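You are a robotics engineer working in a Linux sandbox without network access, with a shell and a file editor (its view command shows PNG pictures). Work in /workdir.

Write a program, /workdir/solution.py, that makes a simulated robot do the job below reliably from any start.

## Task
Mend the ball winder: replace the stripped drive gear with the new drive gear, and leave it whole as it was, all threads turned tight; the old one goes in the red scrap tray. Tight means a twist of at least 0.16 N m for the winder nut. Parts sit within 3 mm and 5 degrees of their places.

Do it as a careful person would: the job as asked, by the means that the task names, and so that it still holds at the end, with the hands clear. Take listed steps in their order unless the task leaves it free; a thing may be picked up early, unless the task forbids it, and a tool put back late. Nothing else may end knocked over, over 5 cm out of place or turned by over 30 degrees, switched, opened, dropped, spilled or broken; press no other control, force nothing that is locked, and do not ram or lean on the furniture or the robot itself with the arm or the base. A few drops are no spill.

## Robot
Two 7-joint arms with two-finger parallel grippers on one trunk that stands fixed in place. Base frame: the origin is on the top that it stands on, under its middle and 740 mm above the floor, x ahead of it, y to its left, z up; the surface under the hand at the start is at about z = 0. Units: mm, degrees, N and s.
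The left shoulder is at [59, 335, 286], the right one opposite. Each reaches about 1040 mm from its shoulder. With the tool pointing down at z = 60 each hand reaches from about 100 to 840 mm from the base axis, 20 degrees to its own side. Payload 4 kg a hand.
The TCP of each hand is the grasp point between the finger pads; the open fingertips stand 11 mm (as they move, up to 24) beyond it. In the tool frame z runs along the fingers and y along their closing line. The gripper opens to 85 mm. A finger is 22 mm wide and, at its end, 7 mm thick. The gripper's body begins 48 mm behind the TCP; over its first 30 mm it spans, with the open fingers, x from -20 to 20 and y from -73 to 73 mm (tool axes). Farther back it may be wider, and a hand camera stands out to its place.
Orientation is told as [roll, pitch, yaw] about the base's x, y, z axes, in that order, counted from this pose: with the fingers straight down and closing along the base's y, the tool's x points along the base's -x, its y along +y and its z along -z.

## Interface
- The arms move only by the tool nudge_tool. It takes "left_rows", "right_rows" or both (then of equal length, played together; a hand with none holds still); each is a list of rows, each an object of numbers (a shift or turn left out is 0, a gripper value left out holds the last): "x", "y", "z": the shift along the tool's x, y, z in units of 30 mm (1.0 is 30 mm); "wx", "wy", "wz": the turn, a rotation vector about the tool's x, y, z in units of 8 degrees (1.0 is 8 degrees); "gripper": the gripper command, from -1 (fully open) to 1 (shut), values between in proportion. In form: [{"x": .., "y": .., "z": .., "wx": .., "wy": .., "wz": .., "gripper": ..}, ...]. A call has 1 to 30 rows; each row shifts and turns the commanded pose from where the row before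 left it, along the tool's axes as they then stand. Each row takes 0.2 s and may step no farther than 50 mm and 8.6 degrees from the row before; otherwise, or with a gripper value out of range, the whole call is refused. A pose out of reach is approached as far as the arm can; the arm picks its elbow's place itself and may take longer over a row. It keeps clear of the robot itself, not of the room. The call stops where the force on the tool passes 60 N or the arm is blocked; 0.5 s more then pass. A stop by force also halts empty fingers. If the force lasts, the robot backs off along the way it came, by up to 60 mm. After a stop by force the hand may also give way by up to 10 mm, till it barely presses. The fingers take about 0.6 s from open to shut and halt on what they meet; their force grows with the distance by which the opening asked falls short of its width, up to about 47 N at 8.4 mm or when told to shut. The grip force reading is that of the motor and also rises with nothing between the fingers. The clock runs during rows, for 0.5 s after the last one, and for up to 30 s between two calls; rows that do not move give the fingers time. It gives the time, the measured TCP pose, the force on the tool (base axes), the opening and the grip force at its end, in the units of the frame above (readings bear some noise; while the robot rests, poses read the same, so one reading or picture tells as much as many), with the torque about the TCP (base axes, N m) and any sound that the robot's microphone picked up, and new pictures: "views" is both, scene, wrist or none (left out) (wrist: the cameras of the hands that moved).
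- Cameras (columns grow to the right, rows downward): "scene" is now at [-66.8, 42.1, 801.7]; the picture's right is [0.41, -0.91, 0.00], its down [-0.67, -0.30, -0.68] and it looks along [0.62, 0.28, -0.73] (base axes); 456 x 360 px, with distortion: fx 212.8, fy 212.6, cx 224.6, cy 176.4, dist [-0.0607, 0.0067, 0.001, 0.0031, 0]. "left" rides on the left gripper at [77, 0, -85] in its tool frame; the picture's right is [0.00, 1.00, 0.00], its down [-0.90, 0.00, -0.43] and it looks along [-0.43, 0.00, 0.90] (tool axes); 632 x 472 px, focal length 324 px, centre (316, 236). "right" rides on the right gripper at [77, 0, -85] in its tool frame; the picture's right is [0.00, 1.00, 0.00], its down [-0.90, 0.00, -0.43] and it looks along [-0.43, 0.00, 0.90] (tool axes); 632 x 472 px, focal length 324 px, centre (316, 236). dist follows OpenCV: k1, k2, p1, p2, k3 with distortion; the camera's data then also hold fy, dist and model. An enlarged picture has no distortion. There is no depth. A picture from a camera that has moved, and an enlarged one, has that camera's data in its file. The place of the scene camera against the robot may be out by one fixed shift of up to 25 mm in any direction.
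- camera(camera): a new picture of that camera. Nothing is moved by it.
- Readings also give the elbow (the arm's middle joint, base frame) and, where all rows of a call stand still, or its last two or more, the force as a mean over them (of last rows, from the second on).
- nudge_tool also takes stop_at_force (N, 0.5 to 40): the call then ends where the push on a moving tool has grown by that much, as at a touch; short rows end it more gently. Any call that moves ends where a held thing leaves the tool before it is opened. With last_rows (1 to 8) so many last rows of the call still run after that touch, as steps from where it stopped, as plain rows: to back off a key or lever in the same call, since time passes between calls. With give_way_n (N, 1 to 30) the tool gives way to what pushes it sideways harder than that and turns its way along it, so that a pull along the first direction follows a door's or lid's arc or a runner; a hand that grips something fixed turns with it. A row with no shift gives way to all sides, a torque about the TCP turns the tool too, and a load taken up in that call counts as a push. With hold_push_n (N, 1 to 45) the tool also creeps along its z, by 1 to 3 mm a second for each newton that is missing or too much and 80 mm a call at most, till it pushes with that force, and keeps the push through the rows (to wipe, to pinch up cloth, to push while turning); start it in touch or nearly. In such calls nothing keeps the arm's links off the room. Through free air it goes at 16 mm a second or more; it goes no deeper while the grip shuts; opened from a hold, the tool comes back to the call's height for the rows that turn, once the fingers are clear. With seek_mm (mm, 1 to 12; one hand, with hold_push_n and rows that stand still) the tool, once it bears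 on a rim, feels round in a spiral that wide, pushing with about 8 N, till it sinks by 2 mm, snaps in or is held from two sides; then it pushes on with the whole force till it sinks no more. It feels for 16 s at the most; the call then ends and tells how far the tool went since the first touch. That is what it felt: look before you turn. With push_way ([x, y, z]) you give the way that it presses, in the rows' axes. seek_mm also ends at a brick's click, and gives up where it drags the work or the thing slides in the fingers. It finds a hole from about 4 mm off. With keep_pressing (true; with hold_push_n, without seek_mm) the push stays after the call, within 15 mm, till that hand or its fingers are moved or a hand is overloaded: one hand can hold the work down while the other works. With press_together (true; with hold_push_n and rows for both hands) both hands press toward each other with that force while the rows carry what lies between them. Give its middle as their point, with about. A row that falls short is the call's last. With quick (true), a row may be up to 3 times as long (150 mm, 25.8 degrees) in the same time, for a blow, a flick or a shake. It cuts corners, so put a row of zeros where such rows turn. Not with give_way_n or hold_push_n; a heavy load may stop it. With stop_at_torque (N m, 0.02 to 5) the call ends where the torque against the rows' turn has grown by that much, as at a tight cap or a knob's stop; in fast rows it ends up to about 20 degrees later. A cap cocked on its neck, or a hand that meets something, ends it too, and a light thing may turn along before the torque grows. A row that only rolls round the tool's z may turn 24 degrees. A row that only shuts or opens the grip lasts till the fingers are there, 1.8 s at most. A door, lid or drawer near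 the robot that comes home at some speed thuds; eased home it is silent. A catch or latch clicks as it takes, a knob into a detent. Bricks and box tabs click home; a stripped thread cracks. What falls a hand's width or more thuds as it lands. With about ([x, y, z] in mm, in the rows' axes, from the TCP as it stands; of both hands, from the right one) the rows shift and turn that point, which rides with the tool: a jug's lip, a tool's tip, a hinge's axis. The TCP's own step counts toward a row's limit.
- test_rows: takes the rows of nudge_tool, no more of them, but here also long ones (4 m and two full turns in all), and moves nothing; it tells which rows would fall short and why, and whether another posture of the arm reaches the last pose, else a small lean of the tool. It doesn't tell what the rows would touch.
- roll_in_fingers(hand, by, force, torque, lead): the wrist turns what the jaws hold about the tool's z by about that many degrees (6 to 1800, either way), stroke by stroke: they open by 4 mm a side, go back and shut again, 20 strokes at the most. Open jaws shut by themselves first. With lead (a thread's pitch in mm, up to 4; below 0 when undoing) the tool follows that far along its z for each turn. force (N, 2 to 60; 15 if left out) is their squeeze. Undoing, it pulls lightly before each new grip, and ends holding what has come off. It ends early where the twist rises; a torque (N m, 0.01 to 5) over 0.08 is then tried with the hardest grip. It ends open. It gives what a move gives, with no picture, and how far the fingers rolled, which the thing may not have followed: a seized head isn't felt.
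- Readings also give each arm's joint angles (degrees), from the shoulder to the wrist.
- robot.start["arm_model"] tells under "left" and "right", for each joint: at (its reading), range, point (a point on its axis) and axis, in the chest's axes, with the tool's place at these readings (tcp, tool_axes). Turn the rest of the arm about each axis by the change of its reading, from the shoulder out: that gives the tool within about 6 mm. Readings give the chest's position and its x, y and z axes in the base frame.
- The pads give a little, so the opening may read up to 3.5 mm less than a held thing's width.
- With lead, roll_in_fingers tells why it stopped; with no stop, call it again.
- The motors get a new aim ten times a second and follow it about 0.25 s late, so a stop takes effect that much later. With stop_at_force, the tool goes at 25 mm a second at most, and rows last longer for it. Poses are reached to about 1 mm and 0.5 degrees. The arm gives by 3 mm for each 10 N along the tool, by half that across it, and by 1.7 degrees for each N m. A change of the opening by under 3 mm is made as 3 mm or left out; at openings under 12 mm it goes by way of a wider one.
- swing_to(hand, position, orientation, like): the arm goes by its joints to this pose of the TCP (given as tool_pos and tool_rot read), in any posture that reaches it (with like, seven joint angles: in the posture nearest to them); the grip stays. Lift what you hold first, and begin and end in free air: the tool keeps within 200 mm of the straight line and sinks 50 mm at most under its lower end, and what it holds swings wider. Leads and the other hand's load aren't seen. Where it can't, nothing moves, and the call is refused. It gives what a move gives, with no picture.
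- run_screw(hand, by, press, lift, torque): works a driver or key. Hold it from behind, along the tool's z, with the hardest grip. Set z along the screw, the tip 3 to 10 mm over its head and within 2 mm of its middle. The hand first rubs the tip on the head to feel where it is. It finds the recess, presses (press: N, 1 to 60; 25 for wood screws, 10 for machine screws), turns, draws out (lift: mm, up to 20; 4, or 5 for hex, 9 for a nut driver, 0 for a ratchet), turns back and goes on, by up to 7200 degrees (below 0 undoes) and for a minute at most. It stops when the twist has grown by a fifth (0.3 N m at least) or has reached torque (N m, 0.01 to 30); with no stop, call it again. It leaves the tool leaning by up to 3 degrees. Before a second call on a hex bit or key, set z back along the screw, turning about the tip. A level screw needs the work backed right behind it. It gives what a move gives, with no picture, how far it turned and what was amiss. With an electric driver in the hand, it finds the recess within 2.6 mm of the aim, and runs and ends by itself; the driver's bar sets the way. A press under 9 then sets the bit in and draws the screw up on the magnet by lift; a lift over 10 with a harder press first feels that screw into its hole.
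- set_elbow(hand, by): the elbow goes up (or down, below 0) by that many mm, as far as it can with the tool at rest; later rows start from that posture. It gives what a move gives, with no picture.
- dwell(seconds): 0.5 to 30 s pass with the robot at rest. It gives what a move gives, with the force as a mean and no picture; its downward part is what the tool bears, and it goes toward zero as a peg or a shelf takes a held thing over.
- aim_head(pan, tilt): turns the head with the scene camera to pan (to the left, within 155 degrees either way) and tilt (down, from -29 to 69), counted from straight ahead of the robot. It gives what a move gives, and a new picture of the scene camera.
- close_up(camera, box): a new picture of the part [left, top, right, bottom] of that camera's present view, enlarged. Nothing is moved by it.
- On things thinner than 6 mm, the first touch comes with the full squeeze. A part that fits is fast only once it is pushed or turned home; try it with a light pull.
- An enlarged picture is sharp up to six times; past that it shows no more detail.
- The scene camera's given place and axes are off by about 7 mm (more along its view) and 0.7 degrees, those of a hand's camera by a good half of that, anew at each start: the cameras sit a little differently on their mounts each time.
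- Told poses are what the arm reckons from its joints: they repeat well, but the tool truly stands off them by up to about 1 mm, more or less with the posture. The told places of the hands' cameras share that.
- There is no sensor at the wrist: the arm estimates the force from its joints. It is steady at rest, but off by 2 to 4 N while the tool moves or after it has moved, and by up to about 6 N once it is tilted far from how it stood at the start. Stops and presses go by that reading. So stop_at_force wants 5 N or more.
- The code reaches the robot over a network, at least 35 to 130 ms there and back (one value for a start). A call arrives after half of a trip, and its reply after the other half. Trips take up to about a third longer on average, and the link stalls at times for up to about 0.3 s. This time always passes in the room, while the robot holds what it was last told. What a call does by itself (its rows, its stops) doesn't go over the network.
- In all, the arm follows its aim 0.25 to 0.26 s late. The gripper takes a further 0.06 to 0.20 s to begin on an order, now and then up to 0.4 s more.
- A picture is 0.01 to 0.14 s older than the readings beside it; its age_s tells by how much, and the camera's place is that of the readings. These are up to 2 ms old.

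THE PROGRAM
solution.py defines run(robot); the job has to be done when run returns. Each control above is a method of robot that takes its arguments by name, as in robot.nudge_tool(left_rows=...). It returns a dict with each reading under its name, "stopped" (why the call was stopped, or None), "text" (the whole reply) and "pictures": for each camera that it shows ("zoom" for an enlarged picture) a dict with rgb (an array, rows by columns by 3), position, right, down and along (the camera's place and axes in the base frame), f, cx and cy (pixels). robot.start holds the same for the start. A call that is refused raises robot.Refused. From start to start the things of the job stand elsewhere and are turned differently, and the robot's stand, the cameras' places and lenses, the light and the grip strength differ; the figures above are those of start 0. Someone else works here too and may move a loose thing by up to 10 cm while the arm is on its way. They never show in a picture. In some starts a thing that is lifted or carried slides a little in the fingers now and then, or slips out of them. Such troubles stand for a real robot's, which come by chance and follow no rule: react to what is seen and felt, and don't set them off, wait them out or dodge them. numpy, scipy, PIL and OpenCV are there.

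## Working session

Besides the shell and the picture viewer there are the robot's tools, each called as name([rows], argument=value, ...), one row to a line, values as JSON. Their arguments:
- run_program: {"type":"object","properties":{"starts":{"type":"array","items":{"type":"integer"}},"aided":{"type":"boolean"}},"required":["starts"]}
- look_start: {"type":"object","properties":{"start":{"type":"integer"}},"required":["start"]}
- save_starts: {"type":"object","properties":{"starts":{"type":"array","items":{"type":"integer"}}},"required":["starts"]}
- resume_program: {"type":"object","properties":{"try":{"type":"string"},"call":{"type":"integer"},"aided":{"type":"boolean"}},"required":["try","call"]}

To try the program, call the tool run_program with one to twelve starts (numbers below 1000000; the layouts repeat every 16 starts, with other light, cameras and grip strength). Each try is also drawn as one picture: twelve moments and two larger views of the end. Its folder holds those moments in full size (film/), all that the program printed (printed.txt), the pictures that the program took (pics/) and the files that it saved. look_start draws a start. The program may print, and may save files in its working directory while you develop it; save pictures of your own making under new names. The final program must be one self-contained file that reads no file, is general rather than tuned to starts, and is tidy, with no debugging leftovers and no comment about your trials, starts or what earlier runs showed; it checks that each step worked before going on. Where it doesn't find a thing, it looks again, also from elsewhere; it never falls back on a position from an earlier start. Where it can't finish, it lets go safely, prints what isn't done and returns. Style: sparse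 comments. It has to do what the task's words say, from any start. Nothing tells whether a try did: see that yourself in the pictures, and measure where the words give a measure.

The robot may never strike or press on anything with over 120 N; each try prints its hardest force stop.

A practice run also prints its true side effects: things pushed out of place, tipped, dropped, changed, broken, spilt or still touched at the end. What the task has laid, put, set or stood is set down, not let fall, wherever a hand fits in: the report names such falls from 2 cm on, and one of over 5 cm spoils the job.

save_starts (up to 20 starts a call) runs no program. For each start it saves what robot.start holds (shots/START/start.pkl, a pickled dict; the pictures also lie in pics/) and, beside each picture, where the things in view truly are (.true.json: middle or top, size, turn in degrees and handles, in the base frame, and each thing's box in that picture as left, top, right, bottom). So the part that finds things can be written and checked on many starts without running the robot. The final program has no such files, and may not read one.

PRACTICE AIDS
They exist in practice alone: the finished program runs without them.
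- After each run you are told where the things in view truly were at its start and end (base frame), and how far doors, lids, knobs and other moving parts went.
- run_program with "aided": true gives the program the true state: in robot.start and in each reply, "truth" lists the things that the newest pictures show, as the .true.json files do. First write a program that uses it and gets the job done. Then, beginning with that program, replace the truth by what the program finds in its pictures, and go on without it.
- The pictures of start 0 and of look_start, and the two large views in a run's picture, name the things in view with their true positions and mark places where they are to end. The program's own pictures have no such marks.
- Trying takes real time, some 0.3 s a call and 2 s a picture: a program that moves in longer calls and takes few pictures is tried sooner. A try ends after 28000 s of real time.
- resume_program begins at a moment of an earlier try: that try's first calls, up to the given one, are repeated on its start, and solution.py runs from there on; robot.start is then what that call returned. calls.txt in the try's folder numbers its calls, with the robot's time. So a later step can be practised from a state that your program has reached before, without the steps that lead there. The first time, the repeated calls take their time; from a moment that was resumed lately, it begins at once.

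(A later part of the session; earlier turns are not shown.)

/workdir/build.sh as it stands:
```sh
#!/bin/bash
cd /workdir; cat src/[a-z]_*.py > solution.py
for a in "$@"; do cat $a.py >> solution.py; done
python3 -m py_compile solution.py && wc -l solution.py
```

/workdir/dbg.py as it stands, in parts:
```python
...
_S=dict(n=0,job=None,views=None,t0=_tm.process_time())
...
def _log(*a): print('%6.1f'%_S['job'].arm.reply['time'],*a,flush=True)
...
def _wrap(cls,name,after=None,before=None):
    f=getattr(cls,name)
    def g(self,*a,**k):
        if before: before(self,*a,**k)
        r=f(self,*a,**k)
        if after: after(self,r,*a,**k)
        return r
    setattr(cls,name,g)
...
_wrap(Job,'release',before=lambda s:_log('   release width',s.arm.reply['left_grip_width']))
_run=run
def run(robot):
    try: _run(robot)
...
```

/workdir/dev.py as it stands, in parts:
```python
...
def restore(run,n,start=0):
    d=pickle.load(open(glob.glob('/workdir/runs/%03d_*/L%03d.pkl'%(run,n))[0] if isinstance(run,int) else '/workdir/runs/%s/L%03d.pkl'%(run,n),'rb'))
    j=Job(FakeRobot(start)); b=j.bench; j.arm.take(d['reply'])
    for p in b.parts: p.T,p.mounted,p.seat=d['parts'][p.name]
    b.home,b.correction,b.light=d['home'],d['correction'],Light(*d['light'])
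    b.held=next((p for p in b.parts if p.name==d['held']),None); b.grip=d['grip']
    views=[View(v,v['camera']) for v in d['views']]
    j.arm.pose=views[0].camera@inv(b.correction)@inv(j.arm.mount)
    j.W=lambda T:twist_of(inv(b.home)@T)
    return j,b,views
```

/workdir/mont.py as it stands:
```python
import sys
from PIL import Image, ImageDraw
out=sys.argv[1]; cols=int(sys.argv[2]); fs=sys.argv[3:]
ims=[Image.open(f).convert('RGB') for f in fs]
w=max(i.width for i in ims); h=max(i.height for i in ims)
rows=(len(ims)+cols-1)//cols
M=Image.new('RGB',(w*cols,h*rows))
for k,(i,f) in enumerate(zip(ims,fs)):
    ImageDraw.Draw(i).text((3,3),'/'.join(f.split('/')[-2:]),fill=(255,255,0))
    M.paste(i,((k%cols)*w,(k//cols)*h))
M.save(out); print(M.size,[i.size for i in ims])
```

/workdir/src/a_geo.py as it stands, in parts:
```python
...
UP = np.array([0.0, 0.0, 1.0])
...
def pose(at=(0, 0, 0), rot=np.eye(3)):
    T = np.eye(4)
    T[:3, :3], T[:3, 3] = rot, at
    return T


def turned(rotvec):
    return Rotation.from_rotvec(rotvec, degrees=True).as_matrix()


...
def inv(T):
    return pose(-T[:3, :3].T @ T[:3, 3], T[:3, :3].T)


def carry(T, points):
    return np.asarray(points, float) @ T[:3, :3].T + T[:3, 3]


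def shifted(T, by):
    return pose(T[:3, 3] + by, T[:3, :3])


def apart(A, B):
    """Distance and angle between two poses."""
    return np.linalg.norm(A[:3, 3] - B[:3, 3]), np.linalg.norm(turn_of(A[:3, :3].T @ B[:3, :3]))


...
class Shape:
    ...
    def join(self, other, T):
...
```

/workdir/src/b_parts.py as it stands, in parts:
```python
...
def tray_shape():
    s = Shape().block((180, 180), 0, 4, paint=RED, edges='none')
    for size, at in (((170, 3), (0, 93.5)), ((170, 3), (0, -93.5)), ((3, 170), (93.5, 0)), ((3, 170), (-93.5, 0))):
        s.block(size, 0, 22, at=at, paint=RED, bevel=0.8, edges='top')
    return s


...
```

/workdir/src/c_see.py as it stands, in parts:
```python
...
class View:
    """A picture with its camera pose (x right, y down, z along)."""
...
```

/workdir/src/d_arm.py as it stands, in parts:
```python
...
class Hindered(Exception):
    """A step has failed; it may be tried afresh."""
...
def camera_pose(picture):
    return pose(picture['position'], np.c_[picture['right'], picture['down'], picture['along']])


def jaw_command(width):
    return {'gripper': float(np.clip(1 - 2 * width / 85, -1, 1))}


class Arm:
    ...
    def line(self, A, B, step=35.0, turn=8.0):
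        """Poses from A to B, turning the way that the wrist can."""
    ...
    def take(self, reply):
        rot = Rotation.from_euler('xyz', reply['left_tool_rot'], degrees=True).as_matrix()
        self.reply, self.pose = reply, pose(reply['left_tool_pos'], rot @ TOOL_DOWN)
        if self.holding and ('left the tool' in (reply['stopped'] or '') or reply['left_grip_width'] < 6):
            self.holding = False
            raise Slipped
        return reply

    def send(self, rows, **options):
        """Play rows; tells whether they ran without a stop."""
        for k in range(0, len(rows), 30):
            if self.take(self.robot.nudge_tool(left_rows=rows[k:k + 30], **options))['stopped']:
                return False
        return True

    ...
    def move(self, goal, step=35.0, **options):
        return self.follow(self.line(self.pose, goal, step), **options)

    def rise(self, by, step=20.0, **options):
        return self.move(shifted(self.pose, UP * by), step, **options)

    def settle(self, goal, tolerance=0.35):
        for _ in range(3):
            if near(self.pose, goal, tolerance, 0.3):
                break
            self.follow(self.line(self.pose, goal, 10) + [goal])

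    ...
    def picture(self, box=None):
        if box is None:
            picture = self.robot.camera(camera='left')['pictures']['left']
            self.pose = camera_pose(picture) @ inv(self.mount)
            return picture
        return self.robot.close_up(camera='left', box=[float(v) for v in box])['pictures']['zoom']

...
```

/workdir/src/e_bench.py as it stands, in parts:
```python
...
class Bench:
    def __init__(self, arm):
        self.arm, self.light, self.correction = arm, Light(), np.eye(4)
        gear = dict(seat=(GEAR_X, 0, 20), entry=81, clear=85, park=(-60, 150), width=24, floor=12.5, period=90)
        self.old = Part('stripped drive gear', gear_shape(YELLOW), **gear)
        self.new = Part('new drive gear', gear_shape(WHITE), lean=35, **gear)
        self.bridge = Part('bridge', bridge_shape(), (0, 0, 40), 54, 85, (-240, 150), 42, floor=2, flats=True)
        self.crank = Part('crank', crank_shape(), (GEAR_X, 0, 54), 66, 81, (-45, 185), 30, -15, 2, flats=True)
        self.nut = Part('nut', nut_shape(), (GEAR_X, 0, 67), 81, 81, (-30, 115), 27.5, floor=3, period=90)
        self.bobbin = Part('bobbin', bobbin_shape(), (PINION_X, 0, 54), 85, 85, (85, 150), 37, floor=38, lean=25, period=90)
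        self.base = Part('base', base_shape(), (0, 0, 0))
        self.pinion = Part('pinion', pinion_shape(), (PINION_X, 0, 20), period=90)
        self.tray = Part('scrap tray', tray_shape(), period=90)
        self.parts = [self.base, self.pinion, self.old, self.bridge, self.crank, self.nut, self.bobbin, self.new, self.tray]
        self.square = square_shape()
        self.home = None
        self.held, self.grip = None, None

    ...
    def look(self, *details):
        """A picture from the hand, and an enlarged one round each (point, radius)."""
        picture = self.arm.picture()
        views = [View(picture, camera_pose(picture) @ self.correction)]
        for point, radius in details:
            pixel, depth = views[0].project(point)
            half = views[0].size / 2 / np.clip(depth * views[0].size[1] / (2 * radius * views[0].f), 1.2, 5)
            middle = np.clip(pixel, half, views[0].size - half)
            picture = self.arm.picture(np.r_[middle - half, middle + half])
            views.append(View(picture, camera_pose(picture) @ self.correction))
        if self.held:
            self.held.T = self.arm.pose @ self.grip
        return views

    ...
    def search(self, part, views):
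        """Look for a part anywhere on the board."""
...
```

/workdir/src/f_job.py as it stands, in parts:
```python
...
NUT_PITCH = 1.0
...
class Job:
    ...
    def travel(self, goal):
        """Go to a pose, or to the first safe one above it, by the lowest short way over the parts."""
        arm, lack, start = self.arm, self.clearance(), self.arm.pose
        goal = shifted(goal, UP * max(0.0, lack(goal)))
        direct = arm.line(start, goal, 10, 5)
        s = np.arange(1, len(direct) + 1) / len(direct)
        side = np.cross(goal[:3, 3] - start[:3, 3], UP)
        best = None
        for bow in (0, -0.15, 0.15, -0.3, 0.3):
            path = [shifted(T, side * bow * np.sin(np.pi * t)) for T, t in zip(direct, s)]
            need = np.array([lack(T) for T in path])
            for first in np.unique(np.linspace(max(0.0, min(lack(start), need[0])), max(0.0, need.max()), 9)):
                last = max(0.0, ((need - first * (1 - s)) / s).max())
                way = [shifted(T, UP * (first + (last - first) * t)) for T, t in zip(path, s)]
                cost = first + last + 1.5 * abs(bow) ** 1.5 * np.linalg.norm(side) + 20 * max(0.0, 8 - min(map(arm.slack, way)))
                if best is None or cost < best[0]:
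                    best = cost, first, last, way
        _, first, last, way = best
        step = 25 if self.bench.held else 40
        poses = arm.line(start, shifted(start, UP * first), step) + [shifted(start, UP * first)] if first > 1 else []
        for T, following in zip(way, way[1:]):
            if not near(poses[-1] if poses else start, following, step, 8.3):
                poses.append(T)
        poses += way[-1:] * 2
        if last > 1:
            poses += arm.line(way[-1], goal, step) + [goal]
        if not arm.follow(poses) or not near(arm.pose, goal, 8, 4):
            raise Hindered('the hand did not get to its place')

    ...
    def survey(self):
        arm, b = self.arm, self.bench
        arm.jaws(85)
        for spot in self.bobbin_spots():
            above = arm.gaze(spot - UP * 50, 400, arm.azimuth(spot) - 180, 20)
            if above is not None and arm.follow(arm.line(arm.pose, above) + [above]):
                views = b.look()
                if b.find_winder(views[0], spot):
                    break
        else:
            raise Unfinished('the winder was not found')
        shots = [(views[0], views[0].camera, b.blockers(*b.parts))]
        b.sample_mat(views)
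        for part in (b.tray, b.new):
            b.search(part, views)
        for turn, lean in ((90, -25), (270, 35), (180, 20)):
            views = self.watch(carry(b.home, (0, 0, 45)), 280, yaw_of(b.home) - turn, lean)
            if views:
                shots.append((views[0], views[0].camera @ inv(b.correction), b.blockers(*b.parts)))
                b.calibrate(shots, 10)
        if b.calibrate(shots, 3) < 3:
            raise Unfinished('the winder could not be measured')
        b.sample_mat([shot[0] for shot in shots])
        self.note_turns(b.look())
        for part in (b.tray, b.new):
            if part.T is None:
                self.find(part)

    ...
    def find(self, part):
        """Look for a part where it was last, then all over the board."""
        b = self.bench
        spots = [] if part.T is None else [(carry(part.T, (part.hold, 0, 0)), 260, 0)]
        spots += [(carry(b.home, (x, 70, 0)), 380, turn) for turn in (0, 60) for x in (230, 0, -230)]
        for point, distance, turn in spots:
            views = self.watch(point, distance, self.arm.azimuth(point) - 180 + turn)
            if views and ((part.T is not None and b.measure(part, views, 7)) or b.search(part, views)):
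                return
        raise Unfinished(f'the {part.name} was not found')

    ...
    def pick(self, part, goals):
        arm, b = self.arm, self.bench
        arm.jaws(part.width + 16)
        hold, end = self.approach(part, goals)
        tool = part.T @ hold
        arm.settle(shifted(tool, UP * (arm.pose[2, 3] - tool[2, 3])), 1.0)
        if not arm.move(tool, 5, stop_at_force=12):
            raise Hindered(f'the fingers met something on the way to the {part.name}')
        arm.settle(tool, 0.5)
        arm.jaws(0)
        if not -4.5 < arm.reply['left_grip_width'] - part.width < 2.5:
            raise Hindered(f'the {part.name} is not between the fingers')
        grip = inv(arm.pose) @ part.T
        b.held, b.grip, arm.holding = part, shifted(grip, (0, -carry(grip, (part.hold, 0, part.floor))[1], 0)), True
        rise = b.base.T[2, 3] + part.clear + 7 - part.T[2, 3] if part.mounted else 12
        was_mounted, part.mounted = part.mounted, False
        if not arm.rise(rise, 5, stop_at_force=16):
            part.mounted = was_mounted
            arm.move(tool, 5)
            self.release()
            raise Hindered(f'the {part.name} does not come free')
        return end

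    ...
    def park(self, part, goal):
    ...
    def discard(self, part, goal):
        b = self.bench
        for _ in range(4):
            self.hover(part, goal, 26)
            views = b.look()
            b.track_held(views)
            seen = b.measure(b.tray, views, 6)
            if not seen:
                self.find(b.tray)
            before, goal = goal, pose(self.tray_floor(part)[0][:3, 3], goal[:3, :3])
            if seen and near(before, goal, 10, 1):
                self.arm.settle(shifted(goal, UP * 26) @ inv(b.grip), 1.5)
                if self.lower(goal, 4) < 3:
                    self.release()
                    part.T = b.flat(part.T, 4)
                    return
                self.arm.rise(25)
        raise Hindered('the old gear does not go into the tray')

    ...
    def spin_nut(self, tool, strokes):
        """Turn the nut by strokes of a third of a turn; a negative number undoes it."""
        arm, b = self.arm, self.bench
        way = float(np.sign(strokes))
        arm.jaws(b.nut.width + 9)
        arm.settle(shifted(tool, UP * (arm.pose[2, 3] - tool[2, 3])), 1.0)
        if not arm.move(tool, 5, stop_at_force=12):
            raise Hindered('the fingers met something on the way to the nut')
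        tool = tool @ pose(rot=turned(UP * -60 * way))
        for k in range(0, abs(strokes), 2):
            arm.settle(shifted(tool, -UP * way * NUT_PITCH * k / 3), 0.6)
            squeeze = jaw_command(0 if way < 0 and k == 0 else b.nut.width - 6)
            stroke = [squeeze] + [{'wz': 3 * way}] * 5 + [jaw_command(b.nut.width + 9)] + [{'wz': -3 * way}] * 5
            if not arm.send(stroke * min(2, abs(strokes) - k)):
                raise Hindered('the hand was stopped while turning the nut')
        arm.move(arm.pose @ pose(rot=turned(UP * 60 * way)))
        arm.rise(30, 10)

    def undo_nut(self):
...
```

```bash
cd /workdir && python3 - <<'E'
def sub(f,a,b,n=1):
    s=open(f).read(); assert s.count(a)>=1,(f,a); open(f,'w').write(s.replace(a,b))
sub('src/d_arm.py','''            picture = self.robot.camera(camera='left')['pictures']['left']
            self.pose = camera_pose(picture) @ inv(self.mount)
            return picture
''','''            self.take(self.robot.dwell(seconds=0.5))
            return self.robot.camera(camera='left')['pictures']['left']
''')
sub('src/e_bench.py','''        views = [View(picture, camera_pose(picture) @ self.correction)]
''','''        camera = self.arm.pose @ self.arm.mount @ self.correction
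        views = [View(picture, camera)]
''')
sub('src/e_bench.py','''            picture = self.arm.picture(np.r_[middle - half, middle + half])
            views.append(View(picture, camera_pose(picture) @ self.correction))
''','''            zoom = self.arm.picture(np.r_[middle - half, middle + half])
            views.append(View(zoom, camera @ pose(rot=camera_pose(picture)[:3, :3].T @ camera_pose(zoom)[:3, :3])))
''')
sub('src/e_bench.py',"clear=85, park=(-60, 150), width=24","clear=85, park=(230, 130), width=24")
sub('src/e_bench.py',"54, 85, (-240, 150), 42","54, 85, (-245, 150), 42")
sub('src/e_bench.py',"66, 81, (-45, 185), 30","66, 81, (0, 190), 30")
sub('src/e_bench.py',"81, 81, (-30, 115), 27.5","81, 81, (-35, 120), 27.5")
sub('src/e_bench.py',"85, 85, (85, 150), 37","85, 85, (100, 150), 37")
sub('src/e_bench.py',"tray_shape(), period=90)","tray_shape(), park=(-290, 0), period=90)")
sub('src/f_job.py','''        spots += [(carry(b.home, (x, 70, 0)), 380, turn) for turn in (0, 60) for x in (230, 0, -230)]
''','''        along = sorted((-230, 0, 230), key=lambda x: abs(x - part.park[0]))
        spots += [(carry(b.home, (x, 70, 0)), 380, turn) for turn in (0, 60) for x in along]
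''')
sub('src/f_job.py','''        for part in (b.tray, b.new):
            b.search(part, views)
''','')
sub('src/f_job.py','''        for part in (b.tray, b.new):
            if part.T is None:
                self.find(part)
''','''        self.find(b.tray)
        self.find(b.new)
''')
sub('src/f_job.py','''        poses += way[-1:] * 2
        if last > 1:
            poses += arm.line(way[-1], goal, step) + [goal]
''','''        poses += way[-1:]
        if last > 1:
            poses += way[-1:] + arm.line(way[-1], goal, step)
''')
sub('src/f_job.py','''        tool = tool @ pose(rot=turned(UP * -60 * way))
        for k in range(0, abs(strokes), 2):
            arm.settle(shifted(tool, -UP * way * NUT_PITCH * k / 3), 0.6)
            squeeze = jaw_command(0 if way < 0 and k == 0 else b.nut.width - 6)
            stroke = [squeeze] + [{'wz': 3 * way}] * 5 + [jaw_command(b.nut.width + 9)] + [{'wz': -3 * way}] * 5
            if not arm.send(stroke * min(2, abs(strokes) - k)):
                raise Hindered('the hand was stopped while turning the nut')
        arm.move(arm.pose @ pose(rot=turned(UP * 60 * way)))
        arm.rise(30, 10)
''','''        arm.settle(tool, 0.5)
        rows = [{'wz': -2.5 * way}] * 3
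        for k in range(abs(strokes)):
            rows += [jaw_command(0 if way < 0 and k == 0 else b.nut.width - 6)]
            rows += [{'wz': 3 * way, 'z': way * NUT_PITCH / 450}] * 5 + [jaw_command(b.nut.width + 9)] + [{'wz': -3 * way}] * 5
        if not arm.send(rows[:-5] + rows[:3]):
            raise Hindered('the hand was stopped while turning the nut')
        arm.rise(30, 10)
''')
s=open('dbg.py').read()
s=s.replace("_run=run\n","""def _settle(s,goal,tolerance=0.35):
    _S['se']=[]; _S['goal']=goal; _S['se'].append(apart(s.pose,goal))
def _follow(s,r,poses,**k):
    if _S.get('goal') is not None: _S['se'].append(apart(s.pose,_S['goal']))
def _settled(s,r,goal,tolerance=0.35):
    _log('      settle',tolerance,' '.join('%.2f/%.2f'%e for e in _S['se'])); _S['goal']=None
_wrap(Arm,'settle',before=_settle,after=_settled); _wrap(Arm,'follow',after=_follow)
_run=run
""")
open('dbg.py','w').write(s)
s=open('dev.py').read()
s=s.replace("    j.arm.pose=views[0].camera@inv(b.correction)@inv(j.arm.mount)\n","")
open('dev.py','w').write(s)
E
cat runs/018_start0/pics/0{21,22,23}*.json; ls runs/018_start0/pics | head -30; ./build.sh dbg
```

```text
{"position": [493.6, 341.1, 390.2], "right": [0.0126, -0.9999, 0.0009], "down": [-0.9829, -0.0123, 0.1838], "along": [-0.1838, -0.0032, -0.983], "f": 324.5, "cx": 316.0, "cy": 236.0, "age_s": 0.035}000_left.json
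000_left.png
000_right.json
000_right.png
000_scene.json
000_scene.png
004_left.json
004_left.png
007_left.json
007_left.png
010_left.json
010_left.png
013_left.json
013_left.png
014_left.json
014_left.png
016_left.json
016_left.png
019_left.json
019_left.png
021_left.json
021_left.png
024_left.json
024_left.png
027_left.json
027_left.png
028_zoom.json
028_zoom.png
040_left.json
040_left.png
1450 solution.pycat: 'runs/018_start0/pics/022*.json': No such file or directory
cat: 'runs/018_start0/pics/023*.json': No such file or directory
```

```bash
cd /workdir && cat runs/018_start0/pics/027_left.json; echo; cat runs/018_start0/pics/028_zoom.json
```

```text
{"position": [766.6, 509.2, 278.2], "right": [0.2489, -0.9685, 0.0007], "down": [-0.9685, -0.2489, 0.0046], "along": [-0.0044, -0.0018, -1.0], "f": 324.5, "cx": 316.0, "cy": 236.0, "age_s": 0.047}
{"position": [766.7, 509.3, 278.2], "right": [0.249, -0.9685, 0.0008], "down": [-0.9685, -0.249, 0.0047], "along": [-0.0044, -0.002, -1.0], "f": 1106.7, "cx": 316.9, "cy": 79.3, "age_s": 0.027}
```

```bash
cd /workdir && python3 - <<'E'
def sub(f,a,b,n=1):
    s=open(f).read(); assert s.count(a)>=1,(f,a); open(f,'w').write(s.replace(a,b))
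sub('src/e_bench.py','''            zoom = self.arm.picture(np.r_[middle - half, middle + half])
            views.append(View(zoom, camera @ pose(rot=camera_pose(picture)[:3, :3].T @ camera_pose(zoom)[:3, :3])))
''','''            views.append(View(self.arm.picture(np.r_[middle - half, middle + half]), camera))
''')
E
cat > sub.py <<'E'
def sub(f,a,b):
    f='/workdir/src/'+f if '/' not in f else f
    s=open(f).read(); assert s.count(a)==1,(f,s.count(a),a); open(f,'w').write(s.replace(a,b))
E
./build.sh dbg
```

```text
1449 solution.py
```

run_program(starts=[0,5], aided=true)

```text
start 0: the program ran to its end; ended at 268 s after 147 calls; force stops 0; side effects: none; picture: runs/019_start0/film.png
truly, at the start (base frame, mm): new drive gear middle [892.0, 602.0, 34.0], turned 140.0 degrees; winder bridge middle [693.0, 453.0, 57.0], turned -135.0 degrees; winder crank middle [656.0, 415.0, 88.0], turned -135.0 degrees; winder bobbin middle [742.0, 502.0, 103.0], turned -135.0 degrees; winder nut middle [672.0, 431.0, 86.0], turned -135.0 degrees; stripped drive gear middle [672.0, 431.0, 54.0], turned -135.0 degrees; red scrap tray top [488.0, 247.0, 15.0], turned 45.0 degrees; scrap tray middle [488.0, 247.0, 22.0], turned -135.0 degrees
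truly, at the end (base frame, mm): new drive gear middle [892.0, 602.0, 34.0], turned 140.0 degrees; winder bridge middle [693.0, 452.0, 57.0], turned -135.0 degrees; winder crank middle [567.0, 595.0, 34.0], turned -135.0 degrees; winder bobbin middle [658.0, 629.0, 49.0], turned -134.0 degrees; winder nut middle [584.0, 513.0, 19.0], turned -63.0 degrees; stripped drive gear middle [672.0, 431.0, 54.0], turned -135.0 degrees; red scrap tray top [488.0, 247.0, 15.0], turned 45.0 degrees; ball winder base middle [693.0, 452.0, 70.0], turned -135.0 degrees; winder board middle [651.0, 495.0, 11.0], turned -135.0 degrees; winder leaflet middle [965.0, 356.0, 133.0], turned -134.0 degrees
ridge False ERR [-0.95  0.11 -3.01] yaw 0.4 tilt 0
 260.3 LOOK L26 [-268.52   59.77  277.52] roll 65 slack 254 cpu 9.5
 260.3    winder False 0.00 0 [-1.57 -0.14  0.79 -0.02  0.02  0.21]
 260.3    conv bridge False score 0.00 seen 0 paint 0.00 share 0.00 [-1.55 -0.13 38.2  -0.02  0.02  0.21]
 260.3    measure bridge False [-1.55 -0.13 38.2  -0.02  0.02  0.21] ERR [-0.95  0.11 -3.01] yaw 0.4 tilt 0
 260.3    conv bridge False score 0.17 seen 41 paint 0.01 share 0.17 [-56.3  -14.41   0.06   0.     0.     0.84]
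 260.3    conv bridge False score 0.00 seen 0 paint 0.00 share 0.00 [ -12.81   -7.58    0.     -0.     -0.   -179.69]
 260.3    conv bridge False score 0.12 seen 41 paint 0.00 share 0.13 [ -57.41   -7.35    0.15   -0.01   -0.   -175.31]
 260.3    search bridge False ERR [-0.95  0.11 -3.01] yaw 0.4 tilt 0
 264.3 LOOK L27 [-35.6   48.19 277.92] roll 63 slack 102 cpu 9.8
 264.3    winder False 0.00 0 [-1.57 -0.14  0.79 -0.02  0.02  0.21]
 264.3    conv bridge False score 0.00 seen 0 paint 0.00 share 0.00 [-1.55 -0.13 38.2  -0.02  0.02  0.21]
 264.3    measure bridge False [-1.55 -0.13 38.2  -0.02  0.02  0.21] ERR [-0.95  0.11 -3.01] yaw 0.4 tilt 0
 264.3    conv bridge False score 0.60 seen 13 paint 0.00 share 0.00 [  15.39   -5.9    -0.     -0.      0.   -179.83]
 264.3    conv bridge False score 0.00 seen 0 paint 0.00 share 0.00 [-8.37 -8.02  0.    0.    0.    3.01]
 264.3    conv bridge False score 0.60 seen 13 paint 0.00 share 0.00 [15.39 -5.9  -0.    0.    0.    0.17]
 264.3    search bridge False ERR [-0.95  0.11 -3.01] yaw 0.4 tilt 0
 267.6 LOOK L28 [144.07  66.38 266.52] roll 62 slack 34 cpu 10.1
 267.6    winder False 0.00 0 [-1.57 -0.14  0.79 -0.02  0.02  0.21]
 267.6    conv bridge False score 0.00 seen 0 paint 0.00 share 0.00 [-1.55 -0.13 38.2  -0.02  0.02  0.21]
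 267.6    measure bridge False [-1.55 -0.13 38.2  -0.02  0.02  0.21] ERR [-0.95  0.11 -3.01] yaw 0.4 tilt 0
 267.6    conv bridge False score 0.05 seen 42 paint 0.00 share 0.16 [ 63.89 -17.57   0.11  -0.02  -0.01  -2.41]
 267.6    conv bridge False score 0.00 seen 0 paint 0.00 share 0.00 [-8.37 -8.02  0.    0.    0.   -2.99]
 267.6    conv bridge False score 0.00 seen 0 paint 0.00 share 0.00 [ -8.37  -8.02   0.     0.     0.   177.01]
 267.6    search bridge False ERR [-0.95  0.11 -3.01] yaw 0.4 tilt 0
Stopped: the bridge was not found. Not done: take off the bridge; put the stripped gear in the tray; fit the new drive gear; fit the bridge; fit the crank; fit the nut; fit the bobbin.

start 5: the program ran to its end; ended at 279 s after 155 calls; force stops 0; side effects: none; picture: runs/019_start5/film.png
truly, at the start (base frame, mm): new drive gear middle [791.0, 693.0, 34.0], turned -50.0 degrees; winder bridge middle [693.0, 453.0, 57.0], turned -135.0 degrees; winder crank middle [656.0, 415.0, 88.0], turned -135.0 degrees; winder bobbin middle [742.0, 502.0, 103.0], turned -135.0 degrees; winder nut middle [672.0, 431.0, 86.0], turned -135.0 degrees; stripped drive gear middle [672.0, 431.0, 54.0], turned -135.0 degrees; red scrap tray top [488.0, 247.0, 15.0], turned 45.0 degrees; winder board middle [651.0, 495.0, 11.0], turned -135.0 degrees; ball winder base middle [693.0, 453.0, 70.0], turned -135.0 degrees
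truly, at the end (base frame, mm): new drive gear middle [791.0, 693.0, 34.0], turned -50.0 degrees; winder bridge middle [693.0, 452.0, 57.0], turned -135.0 degrees; winder crank middle [571.0, 586.0, 34.0], turned -135.0 degrees; winder bobbin middle [658.0, 630.0, 49.0], turned -135.0 degrees; winder nut middle [584.0, 513.0, 19.0], turned -61.0 degrees; stripped drive gear middle [671.0, 431.0, 54.0], turned -135.0 degrees; red scrap tray top [488.0, 247.0, 15.0], turned 45.0 degrees; ball winder base middle [693.0, 452.0, 70.0], turned -135.0 degrees; winder board middle [650.0, 495.0, 11.0], turned -135.0 degrees; winder leaflet middle [943.0, 356.0, 133.0], turned -137.0 degrees
33 -1.94] yaw -0.0 tilt 0
 271.2 LOOK L26 [-268.39   59.47  276.68] roll 65 slack 253 cpu 9.5
 271.2    winder False 0.00 0 [-0.7  -0.85  1.22 -0.05  0.01  0.09]
 271.2    conv bridge False score 0.00 seen 0 paint 0.00 share 0.00 [-0.69 -0.81 38.45 -0.05  0.01  0.09]
 271.2    measure bridge False [-0.69 -0.81 38.45 -0.05  0.01  0.09] ERR [-0.67 -0.33 -1.94] yaw -0.0 tilt 0
 271.2    conv bridge False score 0.02 seen 37 paint 0.00 share 0.09 [-34.47  -7.64   0.02   0.     0.     5.  ]
 271.2    conv bridge False score 0.24 seen 57 paint 0.00 share 0.13 [ -55.54  -18.86   -0.05    0.19    0.   -179.94]
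 271.2    conv bridge False score 0.14 seen 55 paint 0.00 share 0.17 [ -62.5   -13.16   -0.07    0.09   -0.   -178.81]
 271.2    search bridge False ERR [-0.67 -0.33 -1.94] yaw -0.0 tilt 0
 274.6 LOOK L27 [-35.11  51.27 277.58] roll 63 slack 101 cpu 9.8
 274.6    winder False 0.00 0 [-0.7  -0.85  1.22 -0.05  0.01  0.09]
 274.6    conv bridge False score 0.00 seen 0 paint 0.00 share 0.00 [-0.69 -0.81 38.45 -0.05  0.01  0.09]
 274.6    measure bridge False [-0.69 -0.81 38.45 -0.05  0.01  0.09] ERR [-0.67 -0.33 -1.94] yaw -0.0 tilt 0
 274.6    conv bridge False score 0.64 seen 14 paint 0.00 share 0.00 [  16.     -6.19   -0.     -0.      0.   -179.79]
 274.6    conv bridge False score 0.00 seen 0 paint 0.00 share 0.00 [-7.8  -8.26  0.    0.    0.    3.02]
 274.6    conv bridge False score 0.62 seen 12 paint 0.00 share 0.00 [-18.86  -6.89  -0.02  -0.    -0.01 179.42]
 274.6    search bridge False ERR [-0.67 -0.33 -1.94] yaw -0.0 tilt 0
 278.6 LOOK L28 [144.28  65.69 268.48] roll 62 slack 31 cpu 10.2
 278.6    winder False 0.00 0 [-0.7  -0.85  1.22 -0.05  0.01  0.09]
 278.6    conv bridge False score 0.00 seen 0 paint 0.00 share 0.00 [-0.69 -0.81 38.45 -0.05  0.01  0.09]
 278.6    measure bridge False [-0.69 -0.81 38.45 -0.05  0.01  0.09] ERR [-0.67 -0.33 -1.94] yaw -0.0 tilt 0
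 278.6    conv bridge False score 0.00 seen 0 paint 0.00 share 0.00 [ -1.43 -14.62   0.     0.     0.     3.02]
 278.6    conv bridge False score 0.00 seen 0 paint 0.00 share 0.00 [  -1.43  -14.62    0.     -0.     -0.   -176.98]
 278.6    conv bridge False score 0.01 seen 45 paint 0.00 share 0.17 [ 54.68 -14.27   0.02  -0.     0.   178.6 ]
 278.6    search bridge False ERR [-0.67 -0.33 -1.94] yaw -0.0 tilt 0
Stopped: the bridge was not found. Not done: take off the bridge; put the stripped gear in the tray; fit the new drive gear; fit the bridge; fit the crank; fit the nut; fit the bobbin.
```

```bash
cd /workdir && grep -v "conv \|search" runs/019_start0/printed.txt | cut -c1-170 | head -130; python3 mont.py /tmp/m.png 2 runs/019_start0/L020.jpg runs/019_start0/L021.jpg runs/019_start0/L022.jpg runs/019_start0/L027.jpg
```

```text
   7.8 LOOK L1 [647.9 485.3 343.5] roll -0 slack 125 cpu 0.3
   7.8    find_winder True 0.57
   7.8    mat [-0.03  0.02  4.7 ]
  14.1 LOOK L2 [ -0.32  80.92 208.66] roll 118 slack 139 cpu 1.3
  14.1    calibrate 2 [ 0.72  0.99  0.34 -0.31  0.05 -0.31] [696.09 451.78   4.6    0.     0.    45.11]
  20.9 LOOK L3 [ -0.21 102.11 197.2 ] roll -63 slack 170 cpu 1.6
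  20.9    calibrate 3 [-0.38  3.06 -5.19 -0.44 -0.01 -0.25] [693.35 452.53  10.02   0.     0.    45.  ]
  27.1 LOOK L4 [-58.75   0.29 218.28] roll 37 slack 167 cpu 1.9
  27.1    calibrate 4 [-0.32  3.16 -5.37 -0.43 -0.03 -0.23] [693.25 452.59  10.17   0.     0.    44.99]
  27.1    calibrate 4 [-0.32  3.17 -5.37 -0.43 -0.03 -0.23] [693.25 452.59  10.18   0.     0.    44.99]
  27.1    mat [-0.04  0.02  4.7 ]
  28.9 LOOK L5 [-58.72   0.18 218.12] roll 37 slack 167 cpu 2.6
  28.9    winder True 0.62 1063 [-0.07  0.1   0.04 -0.    0.01  0.01]
  28.9 FIND scrap tray
  32.9 LOOK L6 [-258.34   98.94  277.32] roll 0 slack 309 cpu 3.4
  32.9 FIND new drive gear
  37.3 LOOK L7 [164.79  96.01 273.62] roll -0 slack 38 cpu 3.7
  37.3 TAKE_OFF bobbin
  37.3 PICK bobbin
  38.8    plan bobbin lean 25 rolls 1 -11 end [100. 150.   0.   0.   0.   0.]
  41.5 LOOK L8 [ 63.75   3.44 157.02] roll 1 slack 146 cpu 4.1
  41.5    winder True 0.69 1816 [-0.14 -0.2  -0.03 -0.04 -0.01  0.04]
  41.5    measure bobbin True [69.89 -0.13 54.2  -0.07 -0.05  0.04] ERR [ 0.45 -0.56 -1.12] yaw 0.0 tilt 0
  45.0       settle 1.0 0.56/0.38 0.55/0.30 0.52/0.30 1.11/0.30
  48.3       settle 0.5 1.66/0.28 0.47/0.24
  52.1 PARK bobbin
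  56.4 LOOK L9 [ 92.94 153.28  78.02] roll -11 slack 197 cpu 4.4
  56.4    held bobbin True 0.67 change [-0.14 -0.02 -0.39] [-0.19  0.34  0.52] ERR [-0.19 -0.17 -0.97] yaw 0.3 tilt 0
  59.6       settle 1.5 0.84/0.47 0.77/0.47 0.45/0.31 0.56/0.29
  61.5    lower gap -0.1 F [-0.8, -0.7, 2.6] lateral [ 0.21 -0.44]
  61.5    release width 36.8
  65.7 LOOK L10 [ 93.22 153.42 106.12] roll -11 slack 191 cpu 4.5
  65.7    measure bobbin True [100.   149.67   0.24   0.    -0.03   0.55] ERR [ 0.18 -0.01 -1.08] yaw -0.5 tilt 0
  65.7 TAKE_OFF nut
  68.7 LOOK L11 [-30.29   0.32 128.82] roll 36 slack 94 cpu 4.7
  68.7    winder True 0.60 2015 [-0.64  0.21 -0.15  0.01 -0.04  0.04]
  68.7    nut height 0.04
  68.7 SPIN -22
  70.3       settle 1.0 0.47/0.22
  75.6       settle 0.5 1.32/0.14 0.75/0.22 0.53/0.54 1.31/0.24
 177.3 LOOK L12 [-30.36   0.25 129.32] roll 36 slack 93 cpu 5.1
 177.3    winder True 0.51 1873 [-0.79  0.16  0.11  0.01 -0.03  0.07]
 177.3    nut height 6.08
 177.3 PICK nut
 178.8    plan nut lean 0 rolls 6 -4 end [-35. 120.   0.   0.   0.   0.]
 181.9 LOOK L13 [-31.14  -0.38 140.52] roll 6 slack 93 cpu 5.6
 181.9    winder True 0.61 2188 [-0.79  0.25  0.14 -0.03 -0.06  0.13]
 181.9    measure nut True [-30.98   0.05  73.3   -0.02   0.23   0.17] ERR [-0.66  0.3  -1.03] yaw 17.2 tilt 0
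 183.3       settle 1.0 0.52/0.74 0.59/0.12
 185.5       settle 0.5 0.23/0.12
 187.9 PARK nut
 191.9 LOOK L14 [-35.54 121.38  41.12] roll -4 slack 177 cpu 5.9
 191.9    held nut True 0.53 change [ 0.16  0.27 -0.01] [-0.02 -0.04 -0.18] ERR [-0.33  0.67 -1.16] yaw 17.3 tilt 0
 194.1       settle 1.5 2.16/0.20 1.32/0.33 0.75/0.20
 196.0    lower gap 1.4 F [-3.2, -1.2, 8.6] lateral [ 0.06 -0.29]
 196.0    release width 27.3
 200.8 LOOK L15 [-34.41 120.39  65.72] roll -4 slack 171 cpu 6.1
 200.8    measure nut True [-35.05 119.85   0.32  -0.     0.02   0.29] ERR [-0.5  -0.11 -1.  ] yaw 18.3 tilt 0
 200.8 TAKE_OFF crank
 200.8 PICK crank
 202.5    plan crank lean 0 rolls 37 19 end [ -5. 190.   0.   0.   0.   0.]
 205.6 LOOK L16 [-45.99  -0.24 119.92] roll 38 slack 108 cpu 6.2
 205.6    winder True 0.63 1937 [-0.9   0.13 -0.28  0.   -0.07  0.12]
 205.6    measure crank True [-30.82   0.2   54.16   0.71  -2.02   0.15] ERR [ 0.1  -0.6  -1.59] yaw 0.1 tilt 2
 207.0       settle 1.0 0.67/1.93 0.36/0.21
 209.4       settle 0.5 0.35/0.21
 213.1 PARK crank
 217.8 LOOK L17 [-20.48 189.62  40.22] roll 19 slack 190 cpu 6.6
 217.8    held crank True 0.63 change [ -0.69 -10.89   0.09] [-6.18 -0.1   1.47] ERR [ 1.06 -0.31 -5.77] yaw 1.0 tilt 1
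 219.3       settle 1.5 9.39/10.78 0.89/0.22
 221.2    STOP stopped in row 6 (left hand): the force on the tool changed by as much as was asked; the commanded pose now lies on the row's line, as far along as the too
 221.9    lower gap 8.4 F [-1.0, 0.9, 1.7] lateral [3.48 0.42]
 224.2 LOOK L18 [-16.03 189.26  87.22] roll 19 slack 230 cpu 6.9
 224.2    measure nut True [-35.32 119.37  -0.9    0.02   0.01   0.29] ERR [-0.78 -0.6  -2.22] yaw 18.3 tilt 0
 224.2    measure bobbin True [ 99.95 149.63   0.16  -0.05  -0.11   0.14] ERR [ 0.08 -0.01 -1.16] yaw -0.9 tilt 0
 224.2    measure new drive gear False [247.17 -34.7    0.8   -0.02  -0.01 -48.52] ERR [ 0.98  0.17 -0.02] yaw 36.5 tilt 0
 224.2    measure scrap tray False [-289.46    0.39    0.53   -0.04    0.04   -0.01] ERR [ 1.05  0.66 -0.29] yaw -0.0 tilt 0
 227.0 LOOK L19 [ 13.6  189.48  31.02] roll 18 slack 213 cpu 7.2
 227.0    held crank False 0.00 change [ 0.  0. -0.] [0. 0. 0.] ERR [-0.2  -0.39 -7.82] yaw 0.6 tilt 3
 230.2       settle 1.5 0.81/0.30 0.49/0.30 0.38/0.35 1.18/0.38
 233.1    STOP stopped in row 12 (left hand): the force on the tool changed by as much as was asked; the commanded pose now lies on the row's line, as far along as the to
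 233.9    lower gap 8.4 F [-1.6, 0.0, 2.4] lateral [2.57 0.57]
 233.9    release width 29.9
 238.1 LOOK L20 [ 13.18 189.62  69.02] roll 18 slack 207 cpu 7.4
 238.1    measure crank True [ 33.04 190.45  -0.46  -0.     0.01   0.26] ERR [-0.36  0.38 -1.28] yaw 0.2 tilt 0
 238.1 TAKE_OFF bridge
 238.1 PICK bridge
 239.3    plan bridge lean 0 rolls 35 37 end [-245.  150.    0.    0.    0.    0.]
 242.1 LOOK L21 [ -1.16   0.19 103.32] roll 35 slack 78 cpu 7.6
 242.1    winder True 0.67 1069 [-0.69 -0.11  0.01 -0.   -0.01  0.09]
 242.1    measure bridge False [-0.7  -0.11 39.91 -0.   -0.01  0.09] ERR [-0.11  0.13 -0.92] yaw 0.1 tilt 0
 242.1 FIND bridge
 245.4 LOOK L22 [-35.95  26.06 197.92] roll -0 slack 169 cpu 8.0
 245.4    winder True 0.32 203 [-1.57 -0.14  0.79 -0.02  0.02  0.21]
 245.4    measure bridge False [-1.55 -0.13 38.2  -0.02  0.02  0.21] ERR [-0.95  0.11 -3.01] yaw 0.4 tilt 0
 249.0 LOOK L23 [-257.99   98.31  278.22] roll 0 slack 308 cpu 8.4
 249.0    winder False 0.00 0 [-1.57 -0.14  0.79 -0.02  0.02  0.21]
 249.0    measure bridge False [-1.55 -0.13 38.2  -0.02  0.02  0.21] ERR [-0.95  0.11 -3.01] yaw 0.4 tilt 0
 252.4 LOOK L24 [-35.25  89.7  277.72] roll -0 slack 163 cpu 8.7
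 252.4    winder False 0.00 0 [-1.57 -0.14  0.79 -0.02  0.02  0.21]
 252.4    measure bridge False [-1.55 -0.13 38.2  -0.02  0.02  0.21] ERR [-0.95  0.11 -3.01] yaw 0.4 tilt 0
 255.9 LOOK L25 [165.85  95.8  271.52] roll -0 slack 37 cpu 9.1
 255.9    winder False 0.00 0 [-1.57 -0.14  0.79 -0.02  0.02  0.21]
 255.9    measure bridge False [-1.55 -0.13 38.2  -0.02  0.02  0.21] ERR [-0.95  0.11 -3.01] yaw 0.4 tilt 0
 260.3 LOOK L26 [-268.52   59.77  277.52] roll 65 slack 254 cpu 9.5
 260.3    winder False 0.00 0 [-1.57 -0.14  0.79 -0.02  0.02  0.21]
 260.3    measure bridge False [-1.55 -0.13 38.2  -0.02  0.02  0.21] ERR [-0.95  0.11 -3.01] yaw 0.4 tilt 0
 264.3 LOOK L27 [-35.6   48.19 277.92] roll 63 slack 102 cpu 9.8
 264.3    winder False 0.00 0 [-1.57 -0.14  0.79 -0.02  0.02  0.21]
 264.3    measure bridge False [-1.55 -0.13 38.2  -0.02  0.02  0.21] ERR [-0.95  0.11 -3.01] yaw 0.4 tilt 0
 267.6 LOOK L28 [144.07  66.38 266.52] roll 62 slack 34 cpu 10.1
 267.6    winder False 0.00 0 [-1.57 -0.14  0.79 -0.02  0.02  0.21]
 267.6    measure bridge False [-1.55 -0.13 38.2  -0.02  0.02  0.21] ERR [-0.95  0.11 -3.01] yaw 0.4 tilt 0
Stopped: the bridge was not found. Not done: take off the bridge; put the stripped gear in the tray; fit the new drive gear; fit the bridge; fit the crank; fit the nut; f
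(2528, 944) [(1264, 472), (632, 472), (632, 472), (632, 472)]
```

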